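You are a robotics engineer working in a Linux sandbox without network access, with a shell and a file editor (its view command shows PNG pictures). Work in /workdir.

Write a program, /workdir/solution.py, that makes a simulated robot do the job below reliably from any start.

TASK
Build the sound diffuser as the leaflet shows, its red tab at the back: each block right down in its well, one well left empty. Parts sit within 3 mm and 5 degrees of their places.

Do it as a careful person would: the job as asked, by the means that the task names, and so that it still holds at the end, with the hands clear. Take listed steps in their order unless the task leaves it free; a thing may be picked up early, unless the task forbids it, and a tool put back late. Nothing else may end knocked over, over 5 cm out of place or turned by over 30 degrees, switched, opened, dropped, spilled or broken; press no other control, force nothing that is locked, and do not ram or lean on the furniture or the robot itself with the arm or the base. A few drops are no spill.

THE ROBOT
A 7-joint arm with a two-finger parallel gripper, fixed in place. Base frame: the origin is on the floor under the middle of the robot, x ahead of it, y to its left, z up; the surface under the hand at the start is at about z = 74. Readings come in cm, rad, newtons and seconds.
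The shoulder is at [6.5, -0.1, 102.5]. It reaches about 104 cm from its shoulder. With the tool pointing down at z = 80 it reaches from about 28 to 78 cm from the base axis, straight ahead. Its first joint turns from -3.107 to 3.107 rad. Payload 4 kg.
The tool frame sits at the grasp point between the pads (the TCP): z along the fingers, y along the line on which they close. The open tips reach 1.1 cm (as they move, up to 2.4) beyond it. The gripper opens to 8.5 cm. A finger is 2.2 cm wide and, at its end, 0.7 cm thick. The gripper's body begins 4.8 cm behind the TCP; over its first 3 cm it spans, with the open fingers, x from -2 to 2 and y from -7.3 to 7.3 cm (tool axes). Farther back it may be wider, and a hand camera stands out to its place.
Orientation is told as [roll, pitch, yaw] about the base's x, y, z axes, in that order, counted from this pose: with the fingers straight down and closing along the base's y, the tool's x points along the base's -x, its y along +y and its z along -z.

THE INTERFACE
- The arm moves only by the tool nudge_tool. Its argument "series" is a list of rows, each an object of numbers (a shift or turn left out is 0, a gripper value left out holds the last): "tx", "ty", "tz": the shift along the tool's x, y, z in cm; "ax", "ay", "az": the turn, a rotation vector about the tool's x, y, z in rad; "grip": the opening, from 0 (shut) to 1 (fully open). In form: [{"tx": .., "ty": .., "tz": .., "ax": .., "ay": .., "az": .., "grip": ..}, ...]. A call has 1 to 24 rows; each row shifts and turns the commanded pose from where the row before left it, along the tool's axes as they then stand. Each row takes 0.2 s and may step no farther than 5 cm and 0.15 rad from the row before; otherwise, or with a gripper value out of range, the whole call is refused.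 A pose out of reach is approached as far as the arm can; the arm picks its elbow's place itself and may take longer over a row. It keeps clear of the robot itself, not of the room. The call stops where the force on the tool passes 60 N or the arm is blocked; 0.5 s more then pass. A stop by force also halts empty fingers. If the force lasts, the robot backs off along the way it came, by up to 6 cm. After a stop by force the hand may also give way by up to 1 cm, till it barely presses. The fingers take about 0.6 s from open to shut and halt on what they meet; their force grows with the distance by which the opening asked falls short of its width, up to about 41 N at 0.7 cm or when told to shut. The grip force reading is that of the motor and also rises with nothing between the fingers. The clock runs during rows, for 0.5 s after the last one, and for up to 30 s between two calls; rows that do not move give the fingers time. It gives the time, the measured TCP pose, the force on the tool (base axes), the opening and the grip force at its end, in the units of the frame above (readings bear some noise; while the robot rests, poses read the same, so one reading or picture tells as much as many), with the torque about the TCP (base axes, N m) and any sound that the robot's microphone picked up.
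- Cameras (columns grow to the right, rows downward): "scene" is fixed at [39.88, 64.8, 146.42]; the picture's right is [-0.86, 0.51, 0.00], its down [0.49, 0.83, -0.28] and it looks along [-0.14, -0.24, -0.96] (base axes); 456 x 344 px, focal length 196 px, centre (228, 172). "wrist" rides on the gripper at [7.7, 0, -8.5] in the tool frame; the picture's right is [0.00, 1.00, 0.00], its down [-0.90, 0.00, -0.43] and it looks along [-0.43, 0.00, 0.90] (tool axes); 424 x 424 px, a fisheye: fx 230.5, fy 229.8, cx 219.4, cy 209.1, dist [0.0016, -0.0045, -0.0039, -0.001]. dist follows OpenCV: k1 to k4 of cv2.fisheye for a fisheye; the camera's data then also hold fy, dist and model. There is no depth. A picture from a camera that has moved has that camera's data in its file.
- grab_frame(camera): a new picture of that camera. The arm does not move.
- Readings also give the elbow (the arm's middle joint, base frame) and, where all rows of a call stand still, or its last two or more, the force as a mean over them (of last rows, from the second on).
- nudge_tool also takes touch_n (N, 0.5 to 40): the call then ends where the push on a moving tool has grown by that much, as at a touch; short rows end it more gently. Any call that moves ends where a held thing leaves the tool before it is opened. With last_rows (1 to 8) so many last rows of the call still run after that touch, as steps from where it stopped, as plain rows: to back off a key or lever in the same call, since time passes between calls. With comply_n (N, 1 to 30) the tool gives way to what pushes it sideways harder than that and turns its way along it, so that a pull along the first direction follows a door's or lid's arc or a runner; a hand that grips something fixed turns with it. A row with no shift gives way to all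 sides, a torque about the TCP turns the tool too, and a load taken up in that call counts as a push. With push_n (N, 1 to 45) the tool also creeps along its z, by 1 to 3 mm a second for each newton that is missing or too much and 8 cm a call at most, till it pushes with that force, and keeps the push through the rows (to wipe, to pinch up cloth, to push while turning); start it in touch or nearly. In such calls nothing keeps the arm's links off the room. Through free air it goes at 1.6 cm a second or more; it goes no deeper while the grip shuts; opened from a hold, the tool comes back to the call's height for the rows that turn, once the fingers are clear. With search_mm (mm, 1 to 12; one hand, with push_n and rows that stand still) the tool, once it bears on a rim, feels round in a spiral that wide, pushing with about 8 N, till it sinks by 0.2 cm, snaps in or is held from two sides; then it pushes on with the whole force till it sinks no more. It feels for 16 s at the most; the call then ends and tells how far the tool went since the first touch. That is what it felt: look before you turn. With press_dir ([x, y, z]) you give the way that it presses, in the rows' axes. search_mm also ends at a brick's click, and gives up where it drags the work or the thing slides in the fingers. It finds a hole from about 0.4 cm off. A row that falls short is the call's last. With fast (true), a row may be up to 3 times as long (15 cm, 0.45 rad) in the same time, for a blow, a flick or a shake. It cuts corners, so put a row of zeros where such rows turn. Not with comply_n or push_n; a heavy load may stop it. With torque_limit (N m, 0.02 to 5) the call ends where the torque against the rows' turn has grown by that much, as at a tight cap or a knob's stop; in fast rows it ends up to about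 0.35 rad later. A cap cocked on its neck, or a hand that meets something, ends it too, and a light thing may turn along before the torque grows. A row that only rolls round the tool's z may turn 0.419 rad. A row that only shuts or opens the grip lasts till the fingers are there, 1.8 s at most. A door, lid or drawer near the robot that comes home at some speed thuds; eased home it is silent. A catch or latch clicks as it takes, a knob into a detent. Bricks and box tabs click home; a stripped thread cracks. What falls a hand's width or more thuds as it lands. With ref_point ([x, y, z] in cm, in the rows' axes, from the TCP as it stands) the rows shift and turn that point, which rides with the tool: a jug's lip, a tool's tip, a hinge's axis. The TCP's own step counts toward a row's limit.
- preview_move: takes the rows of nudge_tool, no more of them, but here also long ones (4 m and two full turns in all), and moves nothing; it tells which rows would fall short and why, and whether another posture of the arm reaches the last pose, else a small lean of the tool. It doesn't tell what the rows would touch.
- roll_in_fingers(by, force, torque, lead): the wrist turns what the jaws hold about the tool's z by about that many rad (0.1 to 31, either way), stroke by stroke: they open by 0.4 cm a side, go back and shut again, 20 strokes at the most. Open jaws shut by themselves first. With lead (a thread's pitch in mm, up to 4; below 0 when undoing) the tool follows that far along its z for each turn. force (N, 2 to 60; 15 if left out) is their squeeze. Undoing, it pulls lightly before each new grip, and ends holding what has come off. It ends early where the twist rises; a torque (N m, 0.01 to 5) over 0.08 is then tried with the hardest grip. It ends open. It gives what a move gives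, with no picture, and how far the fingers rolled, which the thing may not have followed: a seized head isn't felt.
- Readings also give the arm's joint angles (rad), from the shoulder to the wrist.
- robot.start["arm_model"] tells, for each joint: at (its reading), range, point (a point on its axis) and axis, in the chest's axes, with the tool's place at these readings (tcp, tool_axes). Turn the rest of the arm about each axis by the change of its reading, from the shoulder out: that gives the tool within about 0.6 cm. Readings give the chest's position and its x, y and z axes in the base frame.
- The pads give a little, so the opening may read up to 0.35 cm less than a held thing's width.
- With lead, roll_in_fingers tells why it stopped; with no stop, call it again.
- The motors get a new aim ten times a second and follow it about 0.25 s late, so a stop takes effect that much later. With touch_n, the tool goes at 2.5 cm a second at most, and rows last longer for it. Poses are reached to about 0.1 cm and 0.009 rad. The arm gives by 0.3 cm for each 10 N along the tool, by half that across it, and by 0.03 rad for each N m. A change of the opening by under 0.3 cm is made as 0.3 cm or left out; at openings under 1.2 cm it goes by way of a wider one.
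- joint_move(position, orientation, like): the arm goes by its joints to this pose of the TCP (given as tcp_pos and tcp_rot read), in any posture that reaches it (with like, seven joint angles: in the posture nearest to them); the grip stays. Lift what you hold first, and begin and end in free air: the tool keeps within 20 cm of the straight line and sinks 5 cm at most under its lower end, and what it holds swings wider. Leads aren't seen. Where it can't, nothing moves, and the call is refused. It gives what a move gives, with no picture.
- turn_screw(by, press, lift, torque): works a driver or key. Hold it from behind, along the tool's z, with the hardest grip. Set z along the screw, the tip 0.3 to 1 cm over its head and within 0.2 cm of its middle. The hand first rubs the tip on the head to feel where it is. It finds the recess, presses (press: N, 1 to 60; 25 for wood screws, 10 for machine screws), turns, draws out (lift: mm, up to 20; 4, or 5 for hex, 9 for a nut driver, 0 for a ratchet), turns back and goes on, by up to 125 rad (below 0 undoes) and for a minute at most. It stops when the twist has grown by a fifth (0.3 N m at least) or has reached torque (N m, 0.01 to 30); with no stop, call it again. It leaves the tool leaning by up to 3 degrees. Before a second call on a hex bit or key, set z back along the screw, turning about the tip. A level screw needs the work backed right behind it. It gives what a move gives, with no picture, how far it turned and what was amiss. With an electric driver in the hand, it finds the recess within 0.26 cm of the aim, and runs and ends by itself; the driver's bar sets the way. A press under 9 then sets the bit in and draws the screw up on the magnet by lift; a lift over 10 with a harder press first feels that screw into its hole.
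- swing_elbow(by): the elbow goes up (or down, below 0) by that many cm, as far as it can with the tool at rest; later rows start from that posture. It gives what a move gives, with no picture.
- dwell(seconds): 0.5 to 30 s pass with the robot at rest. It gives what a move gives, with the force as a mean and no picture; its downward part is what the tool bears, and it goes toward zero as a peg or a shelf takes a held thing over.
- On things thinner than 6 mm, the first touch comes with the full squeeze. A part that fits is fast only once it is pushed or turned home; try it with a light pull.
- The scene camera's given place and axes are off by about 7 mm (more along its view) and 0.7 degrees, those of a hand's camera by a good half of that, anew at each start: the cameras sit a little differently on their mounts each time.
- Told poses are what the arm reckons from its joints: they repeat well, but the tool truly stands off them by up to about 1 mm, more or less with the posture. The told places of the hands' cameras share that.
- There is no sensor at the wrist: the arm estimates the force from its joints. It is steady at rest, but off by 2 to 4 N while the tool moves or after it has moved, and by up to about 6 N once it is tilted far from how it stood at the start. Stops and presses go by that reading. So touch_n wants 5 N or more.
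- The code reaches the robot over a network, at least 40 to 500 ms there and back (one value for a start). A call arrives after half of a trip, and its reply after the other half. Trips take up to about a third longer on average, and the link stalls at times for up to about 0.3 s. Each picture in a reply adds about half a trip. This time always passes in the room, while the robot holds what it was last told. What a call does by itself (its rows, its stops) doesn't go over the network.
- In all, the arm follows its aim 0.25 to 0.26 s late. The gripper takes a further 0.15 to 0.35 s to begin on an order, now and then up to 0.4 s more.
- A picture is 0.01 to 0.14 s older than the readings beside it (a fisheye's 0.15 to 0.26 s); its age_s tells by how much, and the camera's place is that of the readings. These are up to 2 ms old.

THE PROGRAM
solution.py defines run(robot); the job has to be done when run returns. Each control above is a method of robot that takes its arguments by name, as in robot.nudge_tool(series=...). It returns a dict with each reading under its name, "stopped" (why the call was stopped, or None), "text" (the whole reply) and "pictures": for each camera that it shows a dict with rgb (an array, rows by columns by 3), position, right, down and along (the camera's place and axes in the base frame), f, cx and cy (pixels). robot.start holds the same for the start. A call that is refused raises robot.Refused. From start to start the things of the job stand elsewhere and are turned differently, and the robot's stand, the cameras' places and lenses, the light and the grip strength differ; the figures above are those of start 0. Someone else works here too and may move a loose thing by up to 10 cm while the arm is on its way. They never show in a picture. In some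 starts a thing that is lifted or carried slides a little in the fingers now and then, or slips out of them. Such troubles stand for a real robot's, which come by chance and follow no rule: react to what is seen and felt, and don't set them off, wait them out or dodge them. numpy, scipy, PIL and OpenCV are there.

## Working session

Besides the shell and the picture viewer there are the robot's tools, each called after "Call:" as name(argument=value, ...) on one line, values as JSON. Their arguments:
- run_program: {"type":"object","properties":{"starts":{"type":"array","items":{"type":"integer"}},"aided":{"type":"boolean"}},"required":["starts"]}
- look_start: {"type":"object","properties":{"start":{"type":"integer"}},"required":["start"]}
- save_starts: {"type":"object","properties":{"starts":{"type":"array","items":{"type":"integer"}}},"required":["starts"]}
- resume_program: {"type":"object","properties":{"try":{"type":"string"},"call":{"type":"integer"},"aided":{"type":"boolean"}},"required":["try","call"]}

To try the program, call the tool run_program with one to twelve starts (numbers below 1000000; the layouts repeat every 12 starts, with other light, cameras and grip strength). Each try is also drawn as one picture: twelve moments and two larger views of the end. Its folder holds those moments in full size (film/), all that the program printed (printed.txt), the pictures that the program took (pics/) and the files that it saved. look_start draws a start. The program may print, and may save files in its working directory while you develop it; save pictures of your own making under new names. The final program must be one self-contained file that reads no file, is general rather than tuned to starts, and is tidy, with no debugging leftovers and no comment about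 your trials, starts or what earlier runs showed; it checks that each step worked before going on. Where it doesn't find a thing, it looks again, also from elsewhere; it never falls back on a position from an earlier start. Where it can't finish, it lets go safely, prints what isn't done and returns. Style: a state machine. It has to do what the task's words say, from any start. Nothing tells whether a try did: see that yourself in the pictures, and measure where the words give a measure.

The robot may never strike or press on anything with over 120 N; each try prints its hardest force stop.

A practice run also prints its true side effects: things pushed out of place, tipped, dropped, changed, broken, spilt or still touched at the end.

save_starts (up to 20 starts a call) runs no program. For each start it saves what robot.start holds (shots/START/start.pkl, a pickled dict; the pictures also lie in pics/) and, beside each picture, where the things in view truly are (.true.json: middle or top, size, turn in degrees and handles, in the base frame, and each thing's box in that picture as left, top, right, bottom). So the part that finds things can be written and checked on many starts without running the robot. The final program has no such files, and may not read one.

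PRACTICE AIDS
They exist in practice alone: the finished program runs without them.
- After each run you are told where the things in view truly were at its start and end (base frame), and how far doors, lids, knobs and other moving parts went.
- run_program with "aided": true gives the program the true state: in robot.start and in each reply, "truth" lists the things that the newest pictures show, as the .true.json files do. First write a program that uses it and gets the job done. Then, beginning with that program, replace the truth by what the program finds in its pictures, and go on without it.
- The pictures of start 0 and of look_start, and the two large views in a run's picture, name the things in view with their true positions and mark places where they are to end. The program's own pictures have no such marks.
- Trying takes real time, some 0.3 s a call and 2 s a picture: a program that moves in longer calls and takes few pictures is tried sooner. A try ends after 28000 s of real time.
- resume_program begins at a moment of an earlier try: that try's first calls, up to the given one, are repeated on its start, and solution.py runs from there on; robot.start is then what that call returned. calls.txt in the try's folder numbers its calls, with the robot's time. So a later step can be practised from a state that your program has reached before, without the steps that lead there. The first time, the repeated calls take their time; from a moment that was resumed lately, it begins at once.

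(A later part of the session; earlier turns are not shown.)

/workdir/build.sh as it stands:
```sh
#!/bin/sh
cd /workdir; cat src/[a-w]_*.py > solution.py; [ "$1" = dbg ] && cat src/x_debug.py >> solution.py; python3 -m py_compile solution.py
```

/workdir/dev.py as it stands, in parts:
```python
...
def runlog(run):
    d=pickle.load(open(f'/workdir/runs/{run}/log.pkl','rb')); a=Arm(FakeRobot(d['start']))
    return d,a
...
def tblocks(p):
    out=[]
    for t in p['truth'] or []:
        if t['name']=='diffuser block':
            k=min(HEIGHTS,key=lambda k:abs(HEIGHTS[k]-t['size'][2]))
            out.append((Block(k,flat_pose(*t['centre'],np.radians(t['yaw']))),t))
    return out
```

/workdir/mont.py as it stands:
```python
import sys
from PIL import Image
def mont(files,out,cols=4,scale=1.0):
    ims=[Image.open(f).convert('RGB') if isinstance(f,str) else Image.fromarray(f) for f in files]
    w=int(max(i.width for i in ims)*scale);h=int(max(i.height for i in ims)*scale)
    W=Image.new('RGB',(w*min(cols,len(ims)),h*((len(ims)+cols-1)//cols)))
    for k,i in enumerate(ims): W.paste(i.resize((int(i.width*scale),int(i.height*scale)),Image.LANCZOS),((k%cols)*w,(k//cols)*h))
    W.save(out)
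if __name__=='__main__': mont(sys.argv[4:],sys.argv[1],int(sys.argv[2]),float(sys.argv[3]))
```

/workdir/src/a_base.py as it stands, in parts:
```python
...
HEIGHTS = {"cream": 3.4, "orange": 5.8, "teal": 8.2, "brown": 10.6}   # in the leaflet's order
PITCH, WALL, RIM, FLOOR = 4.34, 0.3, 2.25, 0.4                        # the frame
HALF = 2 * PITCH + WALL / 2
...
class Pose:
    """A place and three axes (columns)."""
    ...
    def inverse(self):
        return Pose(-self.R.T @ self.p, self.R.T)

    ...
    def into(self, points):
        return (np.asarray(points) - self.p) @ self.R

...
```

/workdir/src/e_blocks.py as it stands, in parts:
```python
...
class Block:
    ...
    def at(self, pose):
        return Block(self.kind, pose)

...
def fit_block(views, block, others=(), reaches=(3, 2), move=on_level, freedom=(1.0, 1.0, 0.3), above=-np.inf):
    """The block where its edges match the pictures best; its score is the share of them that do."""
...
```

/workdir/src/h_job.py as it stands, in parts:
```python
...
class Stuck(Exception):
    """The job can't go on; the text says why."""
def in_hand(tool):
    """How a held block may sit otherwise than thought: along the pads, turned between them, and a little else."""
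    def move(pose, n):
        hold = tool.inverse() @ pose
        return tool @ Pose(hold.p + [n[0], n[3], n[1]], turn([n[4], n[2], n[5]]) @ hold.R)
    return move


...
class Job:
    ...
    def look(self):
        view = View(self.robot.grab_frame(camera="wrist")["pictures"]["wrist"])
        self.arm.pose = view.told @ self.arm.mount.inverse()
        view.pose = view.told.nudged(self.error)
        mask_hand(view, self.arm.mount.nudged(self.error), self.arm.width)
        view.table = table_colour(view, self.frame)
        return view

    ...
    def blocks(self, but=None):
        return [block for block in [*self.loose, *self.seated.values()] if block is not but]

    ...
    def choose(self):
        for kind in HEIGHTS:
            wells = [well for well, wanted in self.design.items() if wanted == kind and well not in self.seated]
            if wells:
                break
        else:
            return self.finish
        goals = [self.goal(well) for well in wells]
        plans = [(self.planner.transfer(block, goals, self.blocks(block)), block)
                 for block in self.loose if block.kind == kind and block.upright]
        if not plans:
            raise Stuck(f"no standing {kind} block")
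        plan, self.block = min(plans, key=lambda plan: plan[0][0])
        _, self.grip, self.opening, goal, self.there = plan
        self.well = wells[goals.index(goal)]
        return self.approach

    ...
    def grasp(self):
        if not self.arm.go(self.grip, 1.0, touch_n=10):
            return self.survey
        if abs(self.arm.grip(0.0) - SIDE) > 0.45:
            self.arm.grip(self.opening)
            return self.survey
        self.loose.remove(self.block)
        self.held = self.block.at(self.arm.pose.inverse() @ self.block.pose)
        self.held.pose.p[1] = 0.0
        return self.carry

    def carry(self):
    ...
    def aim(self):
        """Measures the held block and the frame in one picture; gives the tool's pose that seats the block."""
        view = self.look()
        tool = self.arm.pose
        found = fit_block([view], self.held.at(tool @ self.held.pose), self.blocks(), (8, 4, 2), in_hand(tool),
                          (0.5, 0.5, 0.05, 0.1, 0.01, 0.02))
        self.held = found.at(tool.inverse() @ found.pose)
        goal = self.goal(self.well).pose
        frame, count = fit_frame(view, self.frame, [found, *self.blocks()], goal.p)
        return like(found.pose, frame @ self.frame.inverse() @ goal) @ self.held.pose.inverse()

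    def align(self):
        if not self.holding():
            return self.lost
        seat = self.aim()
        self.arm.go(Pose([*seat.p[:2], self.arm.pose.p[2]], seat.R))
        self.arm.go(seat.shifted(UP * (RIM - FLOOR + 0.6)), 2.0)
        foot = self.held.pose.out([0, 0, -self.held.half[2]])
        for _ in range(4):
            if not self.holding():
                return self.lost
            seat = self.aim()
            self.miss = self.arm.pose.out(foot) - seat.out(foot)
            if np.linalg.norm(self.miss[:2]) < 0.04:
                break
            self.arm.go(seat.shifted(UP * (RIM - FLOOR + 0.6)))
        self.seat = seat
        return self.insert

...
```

View /workdir/v/a.png

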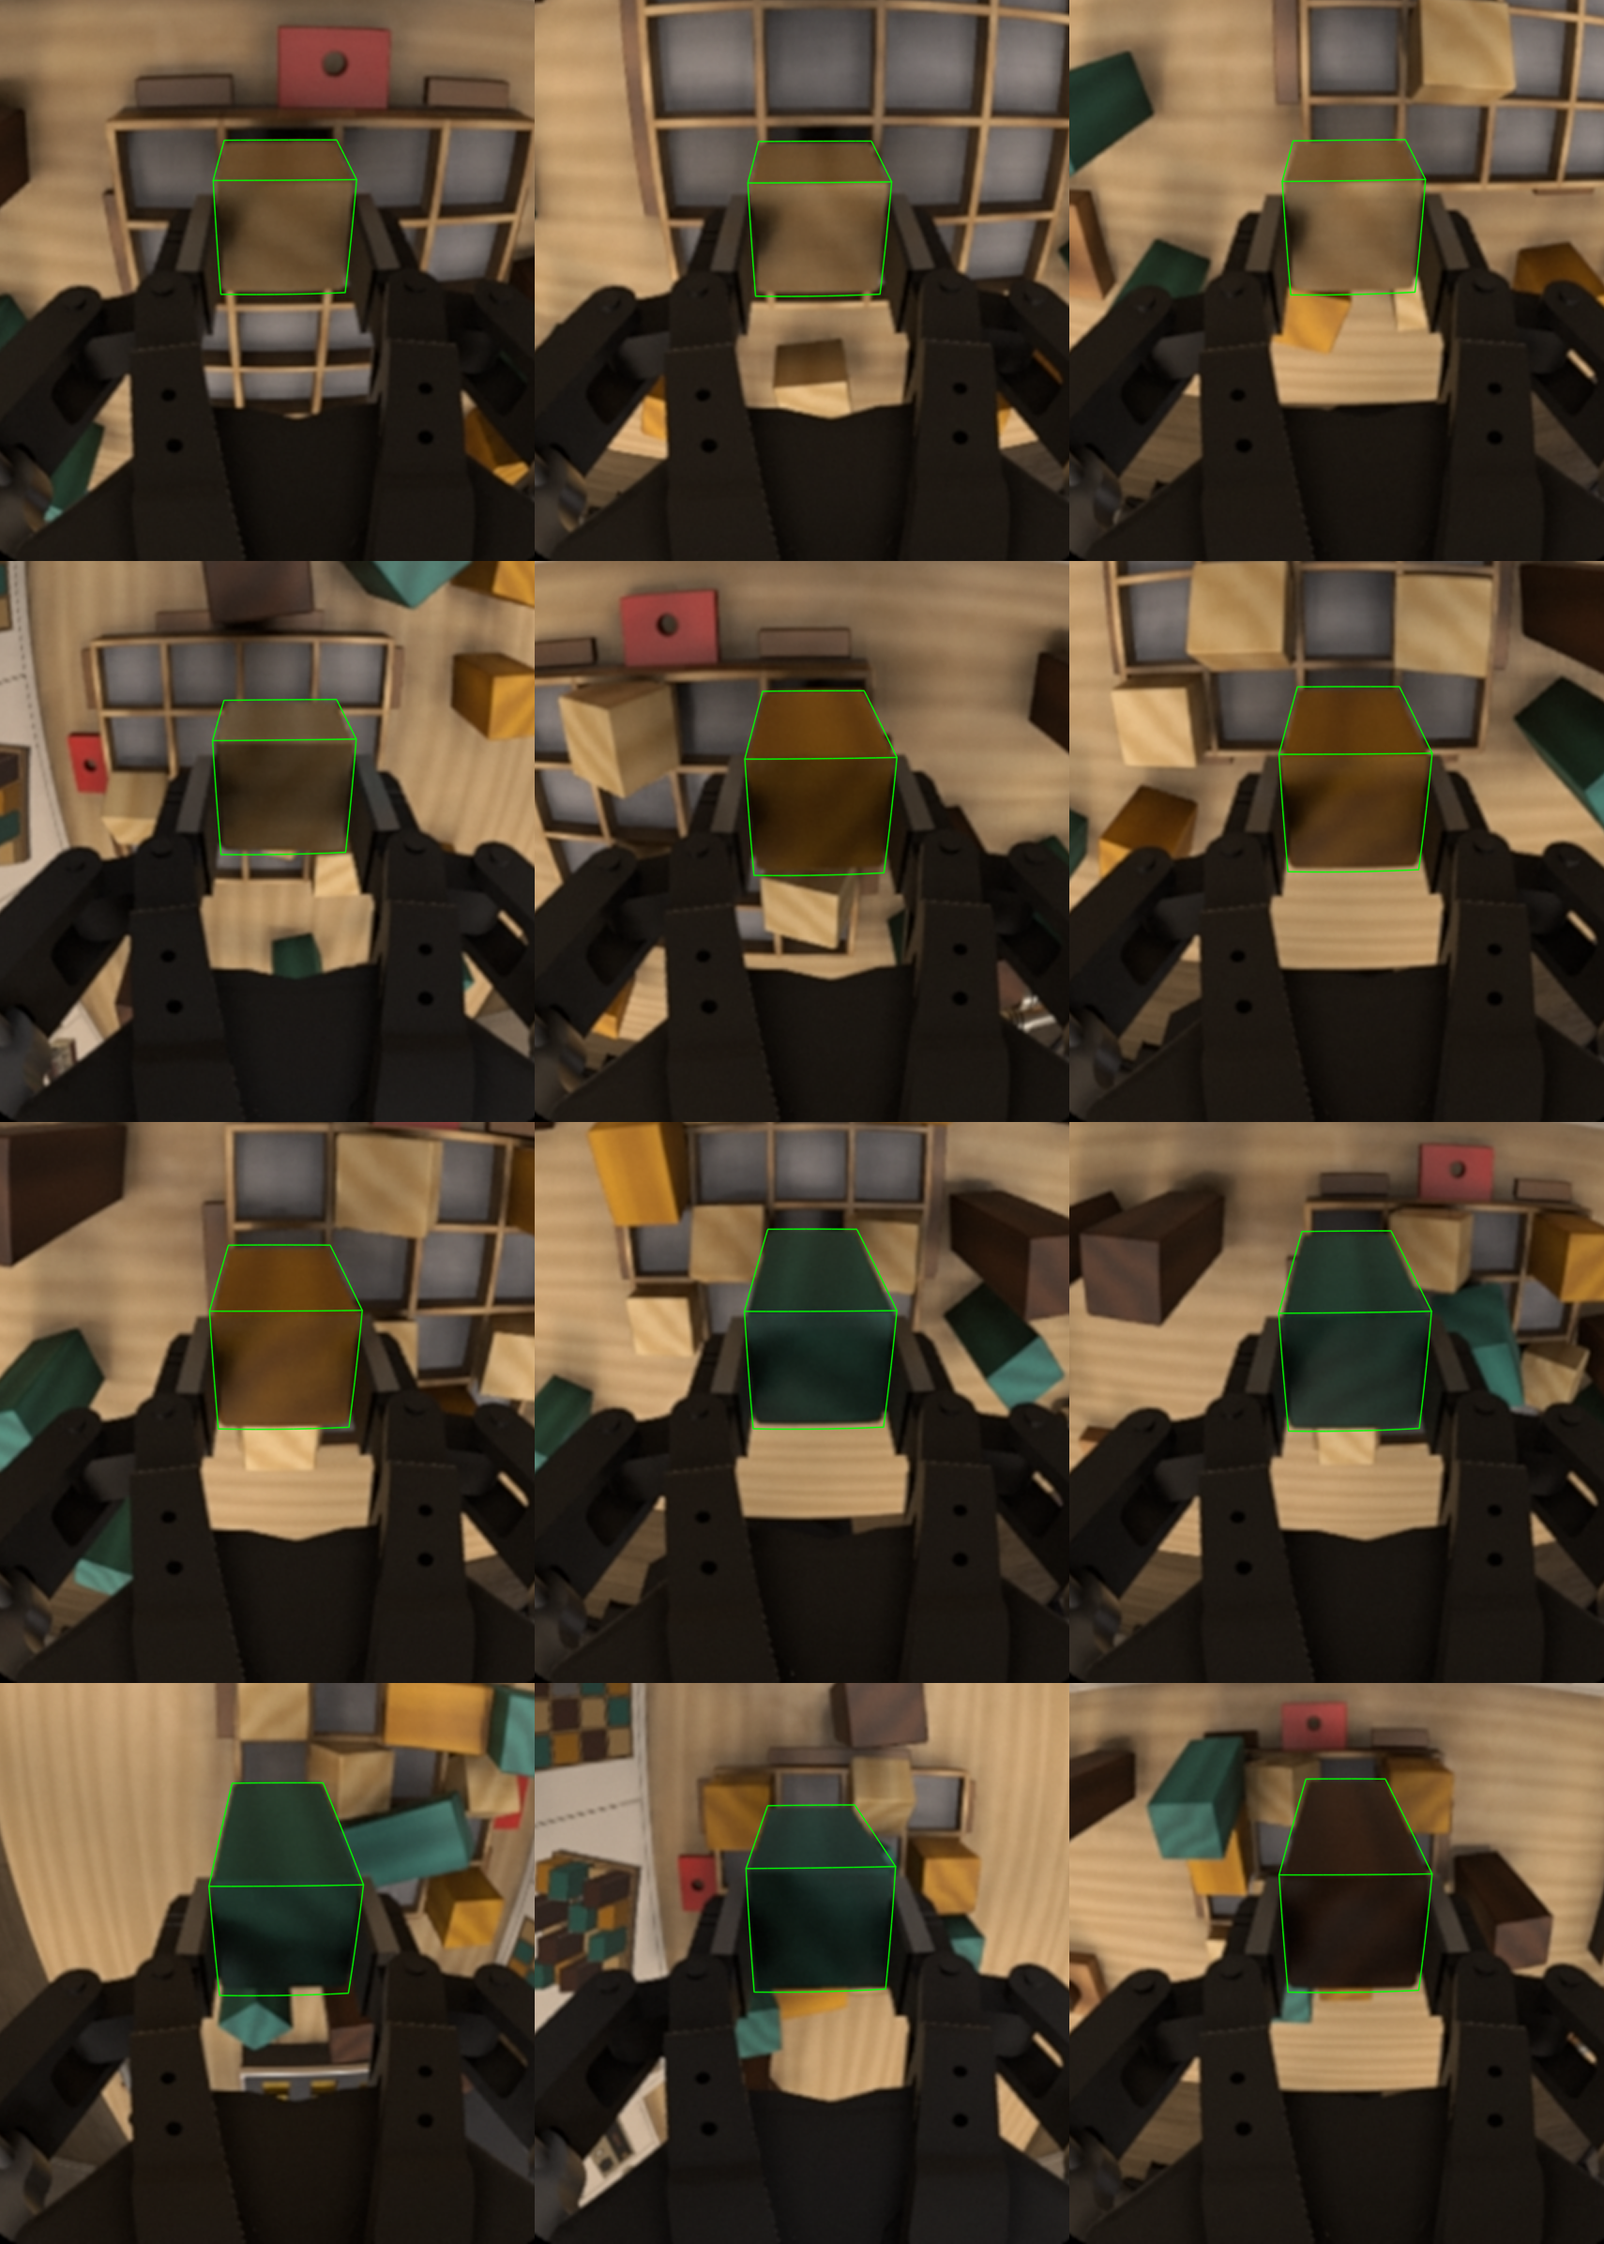

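```bash
cd /workdir; cat > t11.py <<'E'
from dev import *
d,a=runlog('007_start2')
p=d['pics'][-1]
F=Pose(*p['frame'])
for b,t in tblocks(p): print(b.kind,np.round(F.into(b.pose.p)/[PITCH,PITCH,1],2),t['tilt'],t['yaw'],t['foot_top_z'])
print([t for t in p['truth'] if 'frame' in t['name']])
E
python3 t11.py; grep -n "left the tool\|sound\|thud" runs/007_start2/dbg.txt | cut -c1-330; grep "stopped in row" runs/007_start2/dbg.txt | sed 's/.*q=\[[^]]*\]//' | sort | uniq -c
```

```text
teal [ 0.74 -2.72  3.26] 108 -111.0 [74.0, 80.6]
cream [-0.48 -1.66  3.26] 42 135.0 [74.8, 79.9]
brown [ 2.46 -2.63  2.26] 90 23.0 [74.0, 78.5]
orange [ 1.48 -1.49  3.76] 0 45.0 [74.9, 80.7]
orange [0.59 1.47 4.26] 26 -136.0 [74.8, 81.7]
brown [-1.34 -1.32  7.36] 19 -137.0 [75.5, 87.2]
teal [-1.51  0.47  4.96] 0 -134.0 [74.9, 83.1]
brown [-0.52  1.47  6.16] 0 44.0 [74.9, 85.5]
cream [1.49 0.45 3.16] 29 -44.0 [74.8, 79.6]
teal [ 0.14 -0.35  4.16] 90 -38.0 [76.3, 80.1]
cream [-1.53  1.47  2.56] 0 -45.0 [74.9, 78.3]
cream [-0.48  0.49  3.16] 24 -44.0 [74.8, 79.6]
teal [1.7  1.47 6.26] 20 -136.0 [75.8, 84.8]
orange [-1.51 -0.5   3.76] 1 -134.0 [74.9, 80.8]
brown [-3.35 -2.41  1.86] 90 140.0 [74.0, 77.8]
[{'name': 'diffuser frame', 'centre': [41.6, 43.7, 75.1], 'size': [17.7, 20.9, 2.3], 'yaw': -45.0, 'tilt': 0, 'foot_top_z': [74.0, 76.3]}]
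99:    #78 nudge_tool n=12 t=119.3 p=[20.13, 34.36, 85.95] F=[-1.3, 0.0, -1.5] w=2.73 gf=0.1 q=[1.3, 0.4, 0.1, 2.1, 0.0, 0.6, -0.5] stopped in row 5: the held thing left the tool; the commanded pose is now the measured one stopped in row 5: the held thing left the tool; the commanded pose is now the measured one
      3  stopped in row 10: the force on the tool changed by as much as was asked; the commanded pose now lies on the row's line, as far along as the tool got stopped in row 10: the force on the tool changed by as much as was asked; the commanded pose now lies on the row's line, as far along as the tool got
      1  stopped in row 11: the force on the tool changed by as much as was asked; the commanded pose now lies on the row's line, as far along as the tool got stopped in row 11: the force on the tool changed by as much as was asked; the commanded pose now lies on the row's line, as far along as the tool got
      1  stopped in row 17: the force on the tool changed by as much as was asked; the commanded pose now lies on the row's line, as far along as the tool got stopped in row 17: the force on the tool changed by as much as was asked; the commanded pose now lies on the row's line, as far along as the tool got
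      1  stopped in row 18: the force on the tool changed by as much as was asked; the commanded pose now lies on the row's line, as far along as the tool got stopped in row 18: the force on the tool changed by as much as was asked; the commanded pose now lies on the row's line, as far along as the tool got
      1  stopped in row 19: the force on the tool changed by as much as was asked; the commanded pose now lies on the row's line, as far along as the tool got stopped in row 19: the force on the tool changed by as much as was asked; the commanded pose now lies on the row's line, as far along as the tool got
      2  stopped in row 4: the force on the tool changed by as much as was asked; the commanded pose now lies on the row's line, as far along as the tool got stopped in row 4: the force on the tool changed by as much as was asked; the commanded pose now lies on the row's line, as far along as the tool got
      1  stopped in row 4: the force on the tool passed its limit at 64 N (the readings are from after the stop); the commanded pose is now the measured one stops so far: 1, the hardest at 64 N stopped in row 4: the force on the tool passed its limit at 64 N (the readings are from after the stop); the commanded pose is now the measured one
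      1  stopped in row 5: the held thing left the tool; the commanded pose is now the measured one stopped in row 5: the held thing left the tool; the commanded pose is now the measured one
      1  stopped in row 6: the force on the tool changed by as much as was asked; the commanded pose now lies on the row's line, as far along as the tool got stopped in row 6: the force on the tool changed by as much as was asked; the commanded pose now lies on the row's line, as far along as the tool got
      1  stopped in row 7: the force on the tool changed by as much as was asked; the commanded pose now lies on the row's line, as far along as the tool got stopped in row 7: the force on the tool changed by as much as was asked; the commanded pose now lies on the row's line, as far along as the tool got
      1  stopped in row 8: the force on the tool changed by as much as was asked; the commanded pose now lies on the row's line, as far along as the tool got stopped in row 8: the force on the tool changed by as much as was asked; the commanded pose now lies on the row's line, as far along as the tool got
      1  stopped in row 8: the force on the tool changed by as much as was asked; the commanded pose now lies on the row's line, as far along as the tool got stops so far: 1, the hardest at 64 N stopped in row 8: the force on the tool changed by as much as was asked; the commanded pose now lies on the row's line, as far along as the tool got
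      1  stopped in row 9: the force on the tool changed by as much as was asked; the commanded pose now lies on the row's line, as far along as the tool got stopped in row 9: the force on the tool changed by as much as was asked; the commanded pose now lies on the row's line, as far along as the tool got
```

```bash
cd /workdir; sed -i 's/PITCH, WALL, RIM, FLOOR = 4.34, 0.3, 2.25, 0.4 /PITCH, WALL, RIM, FLOOR = 4.34, 0.3, 2.28, 0.9 /' src/a_base.py
python3 - <<'E'
s=open('src/h_job.py').read()
s=s.replace('''        found = fit_block([view], self.held.at(tool @ self.held.pose), self.blocks(), (8, 4, 2), in_hand(tool),
                          (0.5, 0.5, 0.05, 0.1, 0.01, 0.02))
        self.held = found.at(tool.inverse() @ found.pose)
''','''        found = self.held.at(tool @ self.held.pose)
''')
s=s.replace('''        self.held.pose.p[1] = 0.0
        return self.carry''','''        self.held.pose.p[1] = 0.0
        self.look()
        return self.carry''')
s=s.replace('''            if wells:
                break
''','''            if wells and any(b.kind == kind and b.upright for b in self.loose):
                break
''')
s=s.replace("for _ in range(4):\n            if not self.holding","for _ in range(2):\n            if not self.holding")
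s=s.replace('''        _, self.grip,''','''        if np.isinf(plan[0]):
            raise Stuck("no plan")
        _, self.grip,''')
open('src/h_job.py','w').write(s)
E
./build.sh dbg
```

```text
(no output)
```

Call:
run_program(starts=[0,1,3,4,5,6], aided=true)

```text
start 0: the program ran to its end; ended at 600 s after 317 calls; force stops 0; side effects: none; picture: runs/008_start0/film.png
truly, at the start (base frame, cm): diffuser block middle [56.0, 27.8, 78.1], turned -98.0 degrees; diffuser block middle [35.7, 39.8, 75.7], turned 133.0 degrees; diffuser block middle [68.0, 41.7, 79.3], turned 153.0 degrees; diffuser block middle [43.2, 31.7, 76.9], turned -138.0 degrees; diffuser block middle [30.3, 49.2, 76.9], turned -41.0 degrees; diffuser block middle [55.1, 38.9, 79.3], turned 15.0 degrees; diffuser block middle [47.9, 28.6, 78.1], turned -41.0 degrees; diffuser block middle [44.6, 68.1, 79.3], turned -41.0 degrees; diffuser block middle [34.9, 30.9, 75.7], turned -52.0 degrees; diffuser block middle [34.6, 56.8, 78.1], turned 25.0 degrees; diffuser block middle [29.2, 36.8, 75.7], turned -56.0 degrees; diffuser block middle [21.6, 46.4, 75.7], turned 64.0 degrees; diffuser block middle [28.3, 63.0, 78.1], turned 149.0 degrees; diffuser block middle [42.7, 23.2, 76.9], turned 119.0 degrees; diffuser block middle [36.6, 64.6, 79.3], turned 62.0 degrees; thumb nut middle [21.4, 71.4, 92.2], turned -45.0 degrees
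truly, at the end (base frame, cm): diffuser block middle [47.6, 46.7, 79.0], turned -45.0 degrees; diffuser block middle [44.5, 49.7, 76.6], turned 134.0 degrees; diffuser block middle [53.7, 52.7, 80.2], turned 135.0 degrees; diffuser block middle [44.5, 43.5, 77.8], turned -45.0 degrees; diffuser block middle [33.9, 53.1, 76.2], turned -73.0 degrees; diffuser block middle [41.4, 52.7, 80.2], turned -45.0 degrees; diffuser block middle [53.7, 46.6, 79.0], turned -45.0 degrees; diffuser block middle [47.6, 52.7, 80.2], turned -46.0 degrees; diffuser block middle [50.6, 55.8, 76.6], turned -46.0 degrees; diffuser block middle [47.5, 58.9, 79.0], turned -45.0 degrees; diffuser block middle [38.5, 49.7, 76.6], turned -45.0 degrees; diffuser block middle [50.6, 43.5, 76.6], turned -45.0 degrees; diffuser block middle [41.4, 46.6, 79.0], turned -135.0 degrees; diffuser block middle [56.8, 49.6, 77.8], turned 135.0 degrees; diffuser block middle [47.5, 40.4, 80.2], turned 45.0 degrees; diffuser frame middle [48.7, 50.8, 75.1], turned -45.0 degrees

start 1: the program ran to its end; ended at 475 s after 280 calls; force stops 0; side effects: none; picture: runs/008_start1/film.png
truly, at the start (base frame, cm): diffuser block middle [48.2, 29.5, 78.1], turned -148.0 degrees; diffuser block middle [23.9, 27.9, 75.7], turned -43.0 degrees; diffuser block middle [56.4, 38.8, 79.3], turned -81.0 degrees; diffuser block middle [33.7, 30.6, 76.9], turned 95.0 degrees; diffuser block middle [23.4, 37.2, 76.9], turned -49.0 degrees; diffuser block middle [51.9, 23.5, 79.3], turned 40.0 degrees; diffuser block middle [40.0, 24.0, 78.1], turned -116.0 degrees; diffuser block middle [33.0, 54.5, 79.3], turned 126.0 degrees; diffuser block middle [29.6, 23.0, 75.7], turned 30.0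 degrees; diffuser block middle [23.5, 51.0, 78.1], turned 20.0 degrees; diffuser block middle [16.1, 33.0, 75.7], turned 32.0 degrees; diffuser block middle [6.7, 60.5, 75.7], turned 39.0 degrees; diffuser block middle [16.2, 42.6, 78.1], turned -59.0 degrees; diffuser block middle [33.5, 14.8, 76.9], turned -46.0 degrees; diffuser block middle [23.7, 61.8, 79.3], turned -169.0 degrees; thumb nut middle [14.3, 64.3, 92.2], turned -45.0 degrees
truly, at the end (base frame, cm): diffuser block middle [34.4, 39.6, 79.0], turned -135.0 degrees; diffuser block middle [37.4, 42.6, 76.6], turned -136.0 degrees; diffuser block middle [34.4, 45.7, 80.2], turned -45.0 degrees; diffuser block middle [37.4, 48.7, 77.8], turned 134.0 degrees; diffuser block middle [49.7, 42.6, 77.8], turned 135.0 degrees; diffuser block middle [46.6, 45.7, 80.2], turned 45.0 degrees; diffuser block middle [40.5, 39.6, 79.0], turned -136.0 degrees; diffuser block middle [40.5, 33.5, 80.2], turned 45.0 degrees; diffuser block middle [31.3, 42.6, 76.6], turned -45.0 degrees; diffuser block middle [40.5, 51.9, 79.0], turned 45.0 degrees; diffuser block middle [43.6, 48.8, 76.6], turned 45.0 degrees; diffuser block middle [43.6, 36.5, 76.6], turned -135.0 degrees; diffuser block middle [46.6, 39.5, 79.0], turned -135.0 degrees; diffuser block middle [37.5, 36.5, 77.8], turned -45.0 degrees; diffuser block middle [40.6, 45.7, 80.2], turned 135.0 degrees; diffuser frame middle [41.6, 43.7, 75.1], turned -45.0 degrees

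start 3: the program did not end by itself; ended at 16892 s after 10492 calls; force stops 0; side effects: none; picture: runs/008_start3/film.png
truly, at the start (base frame, cm): diffuser block middle [57.6, 34.4, 78.1], turned -40.0 degrees; diffuser block middle [31.0, 38.1, 75.7], turned -42.0 degrees; diffuser block middle [65.5, 31.8, 79.3], turned -3.0 degrees; diffuser block middle [43.1, 27.8, 76.9], turned -49.0 degrees; diffuser block middle [31.4, 25.1, 76.9], turned -2.0 degrees; diffuser block middle [63.4, 39.8, 79.3], turned -138.0 degrees; diffuser block middle [53.2, 25.0, 78.1], turned 6.0 degrees; diffuser block middle [45.3, 65.4, 79.3], turned -38.0 degrees; diffuser block middle [35.7, 32.4, 75.7], turned -30.0 degrees; diffuser block middle [32.9, 51.7, 78.1], turned -133.0 degrees; diffuser block middle [24.7, 36.4, 75.7], turned 129.0 degrees; diffuser block middle [12.6, 45.1, 75.7], turned 131.0 degrees; diffuser block middle [27.0, 46.2, 78.1], turned 117.0 degrees; diffuser block middle [43.5, 18.5, 76.9], turned 110.0 degrees; diffuser block middle [30.5, 58.4, 79.3], turned 175.0 degrees; pencil microphone middle [52.5, 6.6, 76.2], turned -135.0 degrees
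truly, at the end (base frame, cm): diffuser block middle [57.6, 34.4, 78.1], turned -40.0 degrees; diffuser block middle [31.0, 38.1, 75.7], turned -42.0 degrees; diffuser block middle [65.5, 31.8, 79.3], turned -3.0 degrees; diffuser block middle [43.1, 27.8, 76.9], turned -49.0 degrees; diffuser block middle [31.4, 25.1, 76.9], turned -2.0 degrees; diffuser block middle [63.4, 39.8, 79.3], turned -138.0 degrees; diffuser block middle [53.2, 25.0, 78.1], turned 6.0 degrees; diffuser block middle [45.3, 65.4, 79.3], turned -38.0 degrees; diffuser block middle [35.7, 32.4, 75.7], turned -30.0 degrees; diffuser block middle [32.9, 51.7, 78.1], turned -133.0 degrees; diffuser block middle [26.5, 33.5, 75.7], turned 131.0 degrees; diffuser block middle [13.0, 44.4, 75.7], turned 133.0 degrees; diffuser block middle [27.0, 46.2, 78.1], turned 117.0 degrees; diffuser block middle [43.5, 18.5, 76.9], turned 110.0 degrees; diffuser block middle [30.5, 58.4, 79.3], turned 175.0 degrees; thumb nut middle [21.4, 64.3, 92.2], turned -45.0 degrees
truly, parts that move: case lid turns from 0 (shut) to 105 (open) degrees: 105 at the start, 105 to 105 on the way, 105 at the end

start 4: the program ran to its end; ended at 461 s after 289 calls; force stops 0; side effects: none; picture: runs/008_start4/film.png
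truly, at the start (base frame, cm): diffuser block middle [47.7, 37.6, 78.1], turned 97.0 degrees; diffuser block middle [33.8, 41.4, 75.7], turned -78.0 degrees; diffuser block middle [63.7, 54.0, 79.3], turned 111.0 degrees; diffuser block middle [38.1, 33.7, 76.9], turned -74.0 degrees; diffuser block middle [25.9, 45.4, 76.9], turned 23.0 degrees; diffuser block middle [53.9, 41.9, 79.3], turned 83.0 degrees; diffuser block middle [52.2, 32.1, 78.1], turned -45.0 degrees; diffuser block middle [36.8, 72.7, 79.3], turned 167.0 degrees; diffuser block middle [30.5, 32.5, 75.7], turned 140.0 degrees; diffuser block middle [33.2, 61.0, 78.1], turned 97.0 degrees; diffuser block middle [22.0, 39.2, 75.7], turned 12.0 degrees; diffuser block middle [18.0, 49.0, 75.7], turned -160.0 degrees; diffuser block middle [24.2, 56.9, 78.1], turned 107.0 degrees; diffuser block middle [41.4, 27.7, 76.9], turned -156.0 degrees; diffuser block middle [29.0, 67.9, 79.3], turned -58.0 degrees; pencil microphone middle [49.0, 17.2, 76.2], turned -135.0 degrees
truly, at the end (base frame, cm): diffuser block middle [44.0, 62.5, 79.0], turned 135.0 degrees; diffuser block middle [34.9, 53.4, 76.6], turned -135.0 degrees; diffuser block middle [44.2, 56.4, 80.2], turned 135.0 degrees; diffuser block middle [41.0, 59.4, 77.8], turned -45.0 degrees; diffuser block middle [53.6, 53.6, 78.3], turned 45.0 degrees; diffuser block middle [37.9, 56.4, 80.2], turned 45.0 degrees; diffuser block middle [37.9, 50.3, 79.0], turned 135.0 degrees; diffuser block middle [50.2, 56.4, 80.2], turned 135.0 degrees; diffuser block middle [41.0, 53.3, 76.6], turned 135.0 degrees; diffuser block middle [49.4, 49.1, 79.8], turned 45.0 degrees; diffuser block middle [47.1, 47.2, 76.6], turned 135.0 degrees; diffuser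 block middle [47.1, 59.5, 76.6], turned 135.0 degrees; diffuser block middle [44.1, 50.3, 79.0], turned 45.0 degrees; diffuser block middle [41.0, 47.3, 77.8], turned 135.0 degrees; diffuser block middle [44.1, 44.2, 80.2], turned -46.0 degrees; diffuser frame middle [45.2, 54.5, 75.1], turned -45.0 degrees

start 5: the program ran to its end; ended at 572 s after 324 calls; force stops 0; side effects: none; picture: runs/008_start5/film.png
truly, at the start (base frame, cm): diffuser block middle [51.4, 36.4, 78.1], turned -49.0 degrees; diffuser block middle [31.8, 46.0, 75.7], turned -54.0 degrees; diffuser block middle [61.7, 47.9, 79.3], turned -174.0 degrees; diffuser block middle [39.3, 38.2, 76.9], turned 56.0 degrees; diffuser block middle [27.1, 41.7, 76.9], turned -35.0 degrees; diffuser block middle [57.8, 42.4, 79.3], turned 131.0 degrees; diffuser block middle [45.5, 33.2, 78.1], turned -57.0 degrees; diffuser block middle [36.0, 77.3, 79.3], turned -100.0 degrees; diffuser block middle [32.3, 33.1, 75.7], turned -30.0 degrees; diffuser block middle [28.5, 57.1, 78.1], turned -22.0 degrees; diffuser block middle [16.8, 46.9, 75.7], turned -116.0 degrees; diffuser block middle [13.5, 53.6, 75.7], turned 170.0 degrees; diffuser block middle [26.5, 67.9, 78.1], turned -76.0 degrees; diffuser block middle [37.8, 26.4, 76.9], turned 161.0 degrees; diffuser block middle [35.2, 68.3, 79.3], turned -31.0 degrees; pencil microphone middle [49.0, 17.2, 76.2], turned -135.0 degrees
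truly, at the end (base frame, cm): diffuser block middle [44.1, 50.0, 79.0], turned -45.0 degrees; diffuser block middle [41.0, 53.0, 76.6], turned -45.0 degrees; diffuser block middle [44.0, 44.0, 80.2], turned -135.0 degrees; diffuser block middle [41.1, 59.2, 77.8], turned 45.0 degrees; diffuser block middle [41.0, 46.9, 77.8], turned -45.0 degrees; diffuser block middle [37.9, 56.1, 80.2], turned 135.0 degrees; diffuser block middle [50.2, 50.1, 79.0], turned -45.0 degrees; diffuser block middle [44.0, 56.2, 80.2], turned -135.0 degrees; diffuser block middle [34.9, 53.0, 76.6], turned 135.0 degrees; diffuser block middle [44.0, 62.3, 79.0], turned -45.0 degrees; diffuser block middle [47.2, 46.9, 77.2], turned -135.0 degrees; diffuser block middle [47.1, 59.2, 76.6], turned 136.0 degrees; diffuser block middle [38.0, 50.0, 79.0], turned 45.0 degrees; diffuser block middle [50.2, 56.2, 80.2], turned -45.0 degrees; diffuser frame middle [45.2, 54.3, 75.1], turned -45.0 degrees; thumb nut middle [17.8, 75.0, 92.2], turned -45.0 degrees

start 6: the program ran to its end; ended at 507 s after 300 calls; force stops 0; side effects: none; picture: runs/008_start6/film.png
truly, at the start (base frame, cm): diffuser block middle [53.0, 36.1, 78.1], turned -36.0 degrees; diffuser block middle [33.5, 42.6, 75.7], turned -151.0 degrees; diffuser block middle [61.3, 41.3, 79.3], turned 109.0 degrees; diffuser block middle [42.1, 36.5, 76.9], turned -37.0 degrees; diffuser block middle [27.9, 47.5, 76.9], turned -11.0 degrees; diffuser block middle [53.7, 45.1, 79.3], turned -39.0 degrees; diffuser block middle [47.2, 31.8, 78.1], turned -12.0 degrees; diffuser block middle [32.8, 77.2, 79.3], turned -41.0 degrees; diffuser block middle [28.9, 37.4, 75.7], turned -105.0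 degrees; diffuser block middle [26.6, 64.0, 78.1], turned -49.0 degrees; diffuser block middle [21.3, 42.6, 75.7], turned -13.0 degrees; diffuser block middle [9.4, 55.5, 75.7], turned 80.0 degrees; diffuser block middle [23.5, 54.3, 78.1], turned -67.0 degrees; diffuser block middle [37.3, 32.5, 76.9], turned -31.0 degrees; diffuser block middle [39.4, 69.3, 79.3], turned -155.0 degrees; pencil microphone middle [52.5, 20.7, 76.2], turned 45.0 degrees
truly, at the end (base frame, cm): diffuser block middle [43.9, 50.1, 79.1], turned -45.0 degrees; diffuser block middle [47.1, 59.3, 76.6], turned 135.0 degrees; diffuser block middle [37.9, 56.4, 80.2], turned 135.0 degrees; diffuser block middle [53.2, 53.2, 77.8], turned 45.0 degrees; diffuser block middle [40.9, 47.1, 77.8], turned -45.0 degrees; diffuser block middle [44.0, 44.0, 80.2], turned 45.0 degrees; diffuser block middle [37.9, 50.1, 79.0], turned 44.0 degrees; diffuser block middle [44.1, 56.3, 80.2], turned -45.0 degrees; diffuser block middle [34.9, 53.3, 76.6], turned -135.0 degrees; diffuser block middle [44.1, 62.3, 79.0], turned -44.0 degrees; diffuser block middle [41.0, 53.3, 76.6], turned -45.0 degrees; diffuser block middle [47.2, 53.0, 78.1], turned -123.0 degrees; diffuser block middle [50.5, 49.8, 79.2], turned -45.0 degrees; diffuser block middle [41.0, 59.4, 77.8], turned -44.0 degrees; diffuser block middle [50.2, 56.3, 80.2], turned -136.0 degrees; diffuser frame middle [45.2, 54.4, 75.1], turned -45.0 degrees
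truly, parts that move: case lid turns from 0 (shut) to 105 (open) degrees: 105 at the start, 105 to 105 on the way, 105 at the end
```

```bash
cd /workdir; ls runs/008_start3 | head; du -sh runs/*3; sed -n 20,75p runs/008_start3/dbg.txt | cut -c1-260; grep -c . runs/008_start3/dbg.txt
```

```text
calls.txt
dbg.txt
film
film.png
pics
printed.txt
solution.py
18M	runs/005_start3
18M	runs/006_start3
1.5G	runs/008_start3
    [ 3.258 -1.177  0.336 -0.003 -0.001  0.003] [50.814 41.095 73.602] [('c', 1, 0.87), ('c', 1, 0.87), ('t', 1, 0.86), ('c', 1, 0.84), ('b', 1, 0.84), ('t', 1, 0.83), ('c', 1, 0.82), ('t', 1, 0.82), ('o', 1, 0.81), ('o', 1, 0.81), ('o', 1, 0.79), ('t', 1, 0.7
choose #32
    cream [27.945 34.944 75.302] (2, 1) [39.  5.] 6.0
approach #32
    #33 nudge_tool n=17 t=64.9 p=[27.86, 34.92, 82.64] F=[1.8, 0.3, -0.5] w=6.03 gf=0.0 q=[0.8, 0.5, -0.3, 2.0, 0.3, 0.6, -0.6] 
   fit#34 cream score 0.66/33 moved [-0.113 -0.421  0.   ] [ 0.   0.  -0.4] yaw 128.3 tilt 0.0 truth-est [-3.133  1.877  0.398] yaw 129.0 tilt 0
grasp #34
    #35 nudge_tool n=8 t=67.5 p=[27.78, 34.66, 79.33] F=[1.3, 0.6, 1.2] w=6.03 gf=0.6 q=[0.9, 0.6, -0.2, 2.1, 0.3, 0.4, -0.7] stopped in row 6: the force on the tool changed by as much as was asked; the commanded pose now lies on the row's line, as far along a
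survey #35
    #36 nudge_tool n=9 t=69.8 p=[27.65, 34.92, 107.03] F=[1.5, 1.3, -1.5] w=6.03 gf=0.1 q=[0.7, 0.2, -0.4, 1.6, 0.1, 1.3, -0.4] 
    #37 nudge_tool n=6 t=71.6 p=[25.39, 46.84, 106.83] F=[1.8, -0.8, -0.7] w=6.03 gf=0.0 q=[1.0, 0.3, -0.4, 1.6, 0.4, 1.0, -0.7] 
    #39 nudge_tool n=5 t=73.2 p=[33.19, 39.01, 106.88] F=[1.9, -0.7, -1.8] w=6.03 gf=0.1 q=[0.7, 0.2, -0.4, 1.7, 0.2, 0.9, -0.4] 
    #41 nudge_tool n=5 t=74.9 p=[40.89, 31.26, 106.86] F=[1.2, 1.8, -2.1] w=6.03 gf=0.1 q=[0.4, 0.1, -0.3, 1.7, 0.0, 0.9, 0.0] 
    #43 nudge_tool n=5 t=76.6 p=[48.66, 23.51, 106.79] F=[1.5, -0.3, -0.6] w=6.03 gf=0.1 q=[0.2, 0.2, -0.2, 1.7, -0.1, 0.9, 0.4] 
    #45 nudge_tool n=5 t=78.3 p=[56.35, 15.65, 106.85] F=[2.0, -0.9, -0.8] w=6.03 gf=0.0 q=[0.0, 0.3, -0.2, 1.5, -0.2, 1.0, 0.6] 
    #47 nudge_tool n=5 t=79.9 p=[64.18, 23.55, 106.92] F=[2.5, 0.3, -0.5] w=6.03 gf=0.0 q=[0.2, 0.5, -0.2, 1.1, -0.1, 1.1, 0.5] 
    #49 nudge_tool n=5 t=81.6 p=[56.45, 31.18, 106.87] F=[2.3, -0.6, -1.1] w=6.03 gf=0.1 q=[0.4, 0.4, -0.2, 1.3, -0.0, 1.0, 0.3] 
    #51 nudge_tool n=5 t=83.3 p=[48.71, 39.03, 106.93] F=[3.0, -0.9, -1.7] w=6.03 gf=0.0 q=[0.6, 0.4, -0.2, 1.4, 0.1, 1.0, 0.0] 
    #53 nudge_tool n=5 t=84.9 p=[40.88, 46.9, 106.88] F=[2.9, -1.4, -2.2] w=6.03 gf=0.1 q=[0.9, 0.4, -0.1, 1.4, 0.2, 1.0, -0.3] 
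    #55 nudge_tool n=5 t=86.6 p=[33.19, 54.64, 106.91] F=[2.1, -0.2, -1.4] w=6.03 gf=0.0 q=[1.1, 0.5, -0.1, 1.2, 0.2, 1.1, -0.5] 
    [ 3.258 -1.177  0.336 -0.003 -0.001  0.003] [50.814 41.095 73.602] [('b', 1, 0.83), ('t', 1, 0.82), ('b', 1, 0.8), ('t', 1, 0.78), ('t', 1, 0.77), ('b', 1, 0.76), ('b', 1, 0.76), ('t', 1, 0.73), ('c', 1, 0.73), ('c', 1, 0.71), ('c', 1, 0.71), ('c', 1, 0.71
choose #56
    cream [27.913 34.76  75.302] (2, 1) [39.  5.] 6.0
approach #56
    #57 nudge_tool n=18 t=110.3 p=[27.75, 34.8, 82.54] F=[2.2, 0.2, 0.9] w=6.03 gf=0.0 q=[1.0, 0.5, -0.1, 2.0, 0.1, 0.5, -0.5] 
   fit#58 cream score 0.73/33 moved [ 0.032 -0.285  0.   ] [ 0.  0. -1.] yaw 128.3 tilt 0.0 truth-est [-3.145  1.925  0.398] yaw 129.0 tilt 0
grasp #58
    #59 nudge_tool n=7 t=112.9 p=[27.81, 34.64, 79.32] F=[1.2, 0.3, 1.3] w=6.03 gf=0.1 q=[1.0, 0.6, -0.1, 2.1, 0.1, 0.4, -0.5] stopped in row 5: the force on the tool changed by as much as was asked; the commanded pose now lies on the row's line, as far along 
survey #59
    #60 nudge_tool n=9 t=115.2 p=[27.71, 34.74, 107.02] F=[0.5, 1.0, -0.9] w=6.03 gf=0.1 q=[0.9, 0.2, -0.1, 1.6, 0.1, 1.3, -0.4] 
    #61 nudge_tool n=6 t=117.0 p=[25.4, 46.88, 106.76] F=[2.0, -0.1, -1.1] w=6.03 gf=0.0 q=[1.1, 0.2, -0.2, 1.6, 0.3, 1.0, -0.7] 
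    #63 nudge_tool n=5 t=118.7 p=[33.12, 39.0, 106.95] F=[1.8, 0.4, -1.1] w=6.03 gf=0.2 q=[0.9, 0.1, -0.2, 1.7, 0.2, 0.9, -0.3] 
    #65 nudge_tool n=5 t=120.3 p=[40.94, 31.24, 106.79] F=[1.6, 0.5, -0.2] w=6.03 gf=0.0 q=[0.6, 0.1, -0.1, 1.7, -0.0, 0.9, 0.1] 
    #67 nudge_tool n=5 t=122.0 p=[48.66, 23.43, 106.83] F=[1.7, -0.5, -1.8] w=6.03 gf=0.0 q=[0.4, 0.2, -0.0, 1.7, -0.2, 0.9, 0.4] 
    #69 nudge_tool n=5 t=123.7 p=[56.37, 15.69, 106.8] F=[0.9, 0.0, -1.5] w=6.03 gf=0.0 q=[0.2, 0.3, 0.1, 1.5, -0.3, 1.0, 0.7] 
    #71 nudge_tool n=5 t=125.3 p=[64.23, 23.55, 106.87] F=[2.0, -0.7, -1.4] w=6.03 gf=0.1 q=[0.3, 0.5, 0.1, 1.1, -0.3, 1.1, 0.6] 
    #73 nudge_tool n=5 t=127.0 p=[56.49, 31.23, 106.89] F=[3.4, -0.3, -1.4] w=6.03 gf=0.0 q=[0.6, 0.4, 0.1, 1.3, -0.2, 1.0, 0.4] 
    #75 nudge_tool n=5 t=128.7 p=[48.6, 39.02, 106.83] F=[2.6, -1.0, -1.0] w=6.03 gf=0.1 q=[0.8, 0.4, 0.1, 1.4, -0.1, 1.0, 0.1] 
    #77 nudge_tool n=5 t=130.3 p=[40.93, 46.85, 106.86] F=[3.3, -0.9, -2.1] w=6.03 gf=0.0 q=[1.0, 0.4, 0.1, 1.4, 0.0, 1.0, -0.2] 
    #79 nudge_tool n=5 t=132.0 p=[33.19, 54.68, 106.86] F=[2.2, -0.2, -1.0] w=6.03 gf=0.2 q=[1.2, 0.5, 0.1, 1.2, 0.1, 1.1, -0.4] 
    [ 3.258 -1.177  0.336 -0.003 -0.001  0.003] [50.814 41.095 73.602] [('b', 1, 0.84), ('t', 1, 0.82), ('b', 1, 0.8), ('t', 1, 0.77), ('b', 1, 0.77), ('t', 1, 0.76), ('b', 1, 0.75), ('c', 1, 0.74), ('t', 1, 0.72), ('c', 1, 0.71), ('c', 1, 0.7), ('c', 1, 0.69)
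choose #80
    cream [27.937 34.775 75.302] (2, 1) [40.  5.] 6.0
approach #80
    #81 nudge_tool n=18 t=154.1 p=[27.87, 34.75, 82.69] F=[2.0, 0.9, 0.0] w=6.03 gf=0.1 q=[1.1, 0.5, 0.1, 2.0, -0.0, 0.5, -0.3] 
   fit#82 cream score 0.62/33 moved [ 0.012 -0.285  0.   ] [ 0.   0.  -1.9] yaw 128.2 tilt 0.0 truth-est [-3.149  1.909  0.398] yaw 129.0 tilt 0
grasp #82
    #83 nudge_tool n=8 t=156.6 p=[27.98, 34.56, 79.35] F=[1.0, -0.8, 0.7] w=6.03 gf=0.0 q=[1.1, 0.6, 0.1, 2.1, -0.1, 0.4, -0.3] stopped in row 6: the force on the tool changed by as much as was asked; the commanded pose now lies on the row's line, as far along
survey #83
    #84 nudge_tool n=9 t=159.0 p=[27.89, 34.68, 106.95] F=[1.5, 1.1, -1.1] w=6.03 gf=0.1 q=[1.1, 0.2, 0.1, 1.6, 0.0, 1.3, -0.3] 
    #85 nudge_tool n=6 t=160.7 p=[25.35, 46.93, 106.81] F=[2.0, -0.4, -0.5] w=6.03 gf=0.0 q=[1.3, 0.2, 0.1, 1.6, 0.2, 1.0, -0.6] 
    #87 nudge_tool n=5 t=162.4 p=[33.17, 38.98, 106.94] F=[1.2, 1.1, -0.7] w=6.03 gf=0.0 q=[1.1, 0.1, 0.1, 1.7, 0.1, 0.9, -0.3] 
    #89 nudge_tool n=5 t=164.1 p=[40.85, 31.21, 106.76] F=[2.6, 0.0, -1.4] w=6.03 gf=0.0 q=[0.9, 0.1, 0.2, 1.7, -0.1, 0.9, 0.1] 
    #91 nudge_tool n=5 t=165.8 p=[48.67, 23.45, 106.86] F=[2.4, 0.4, 0.0] w=6.03 gf=0.2 q=[0.6, 0.2, 0.3, 1.7, -0.2, 1.0, 0.5] 
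    #93 nudge_tool n=5 t=167.4 p=[56.44, 15.71, 106.81] F=[1.8, -0.5, -2.0] w=6.03 gf=0.1 q=[0.4, 0.3, 0.4, 1.5, -0.4, 1.1, 0.8] 
    #95 nudge_tool n=5 t=169.1 p=[64.16, 23.45, 106.97] F=[2.0, -0.2, -1.0] w=6.03 gf=0.2 q=[0.5, 0.5, 0.3, 1.2, -0.4, 1.2, 0.7] 
8255
```

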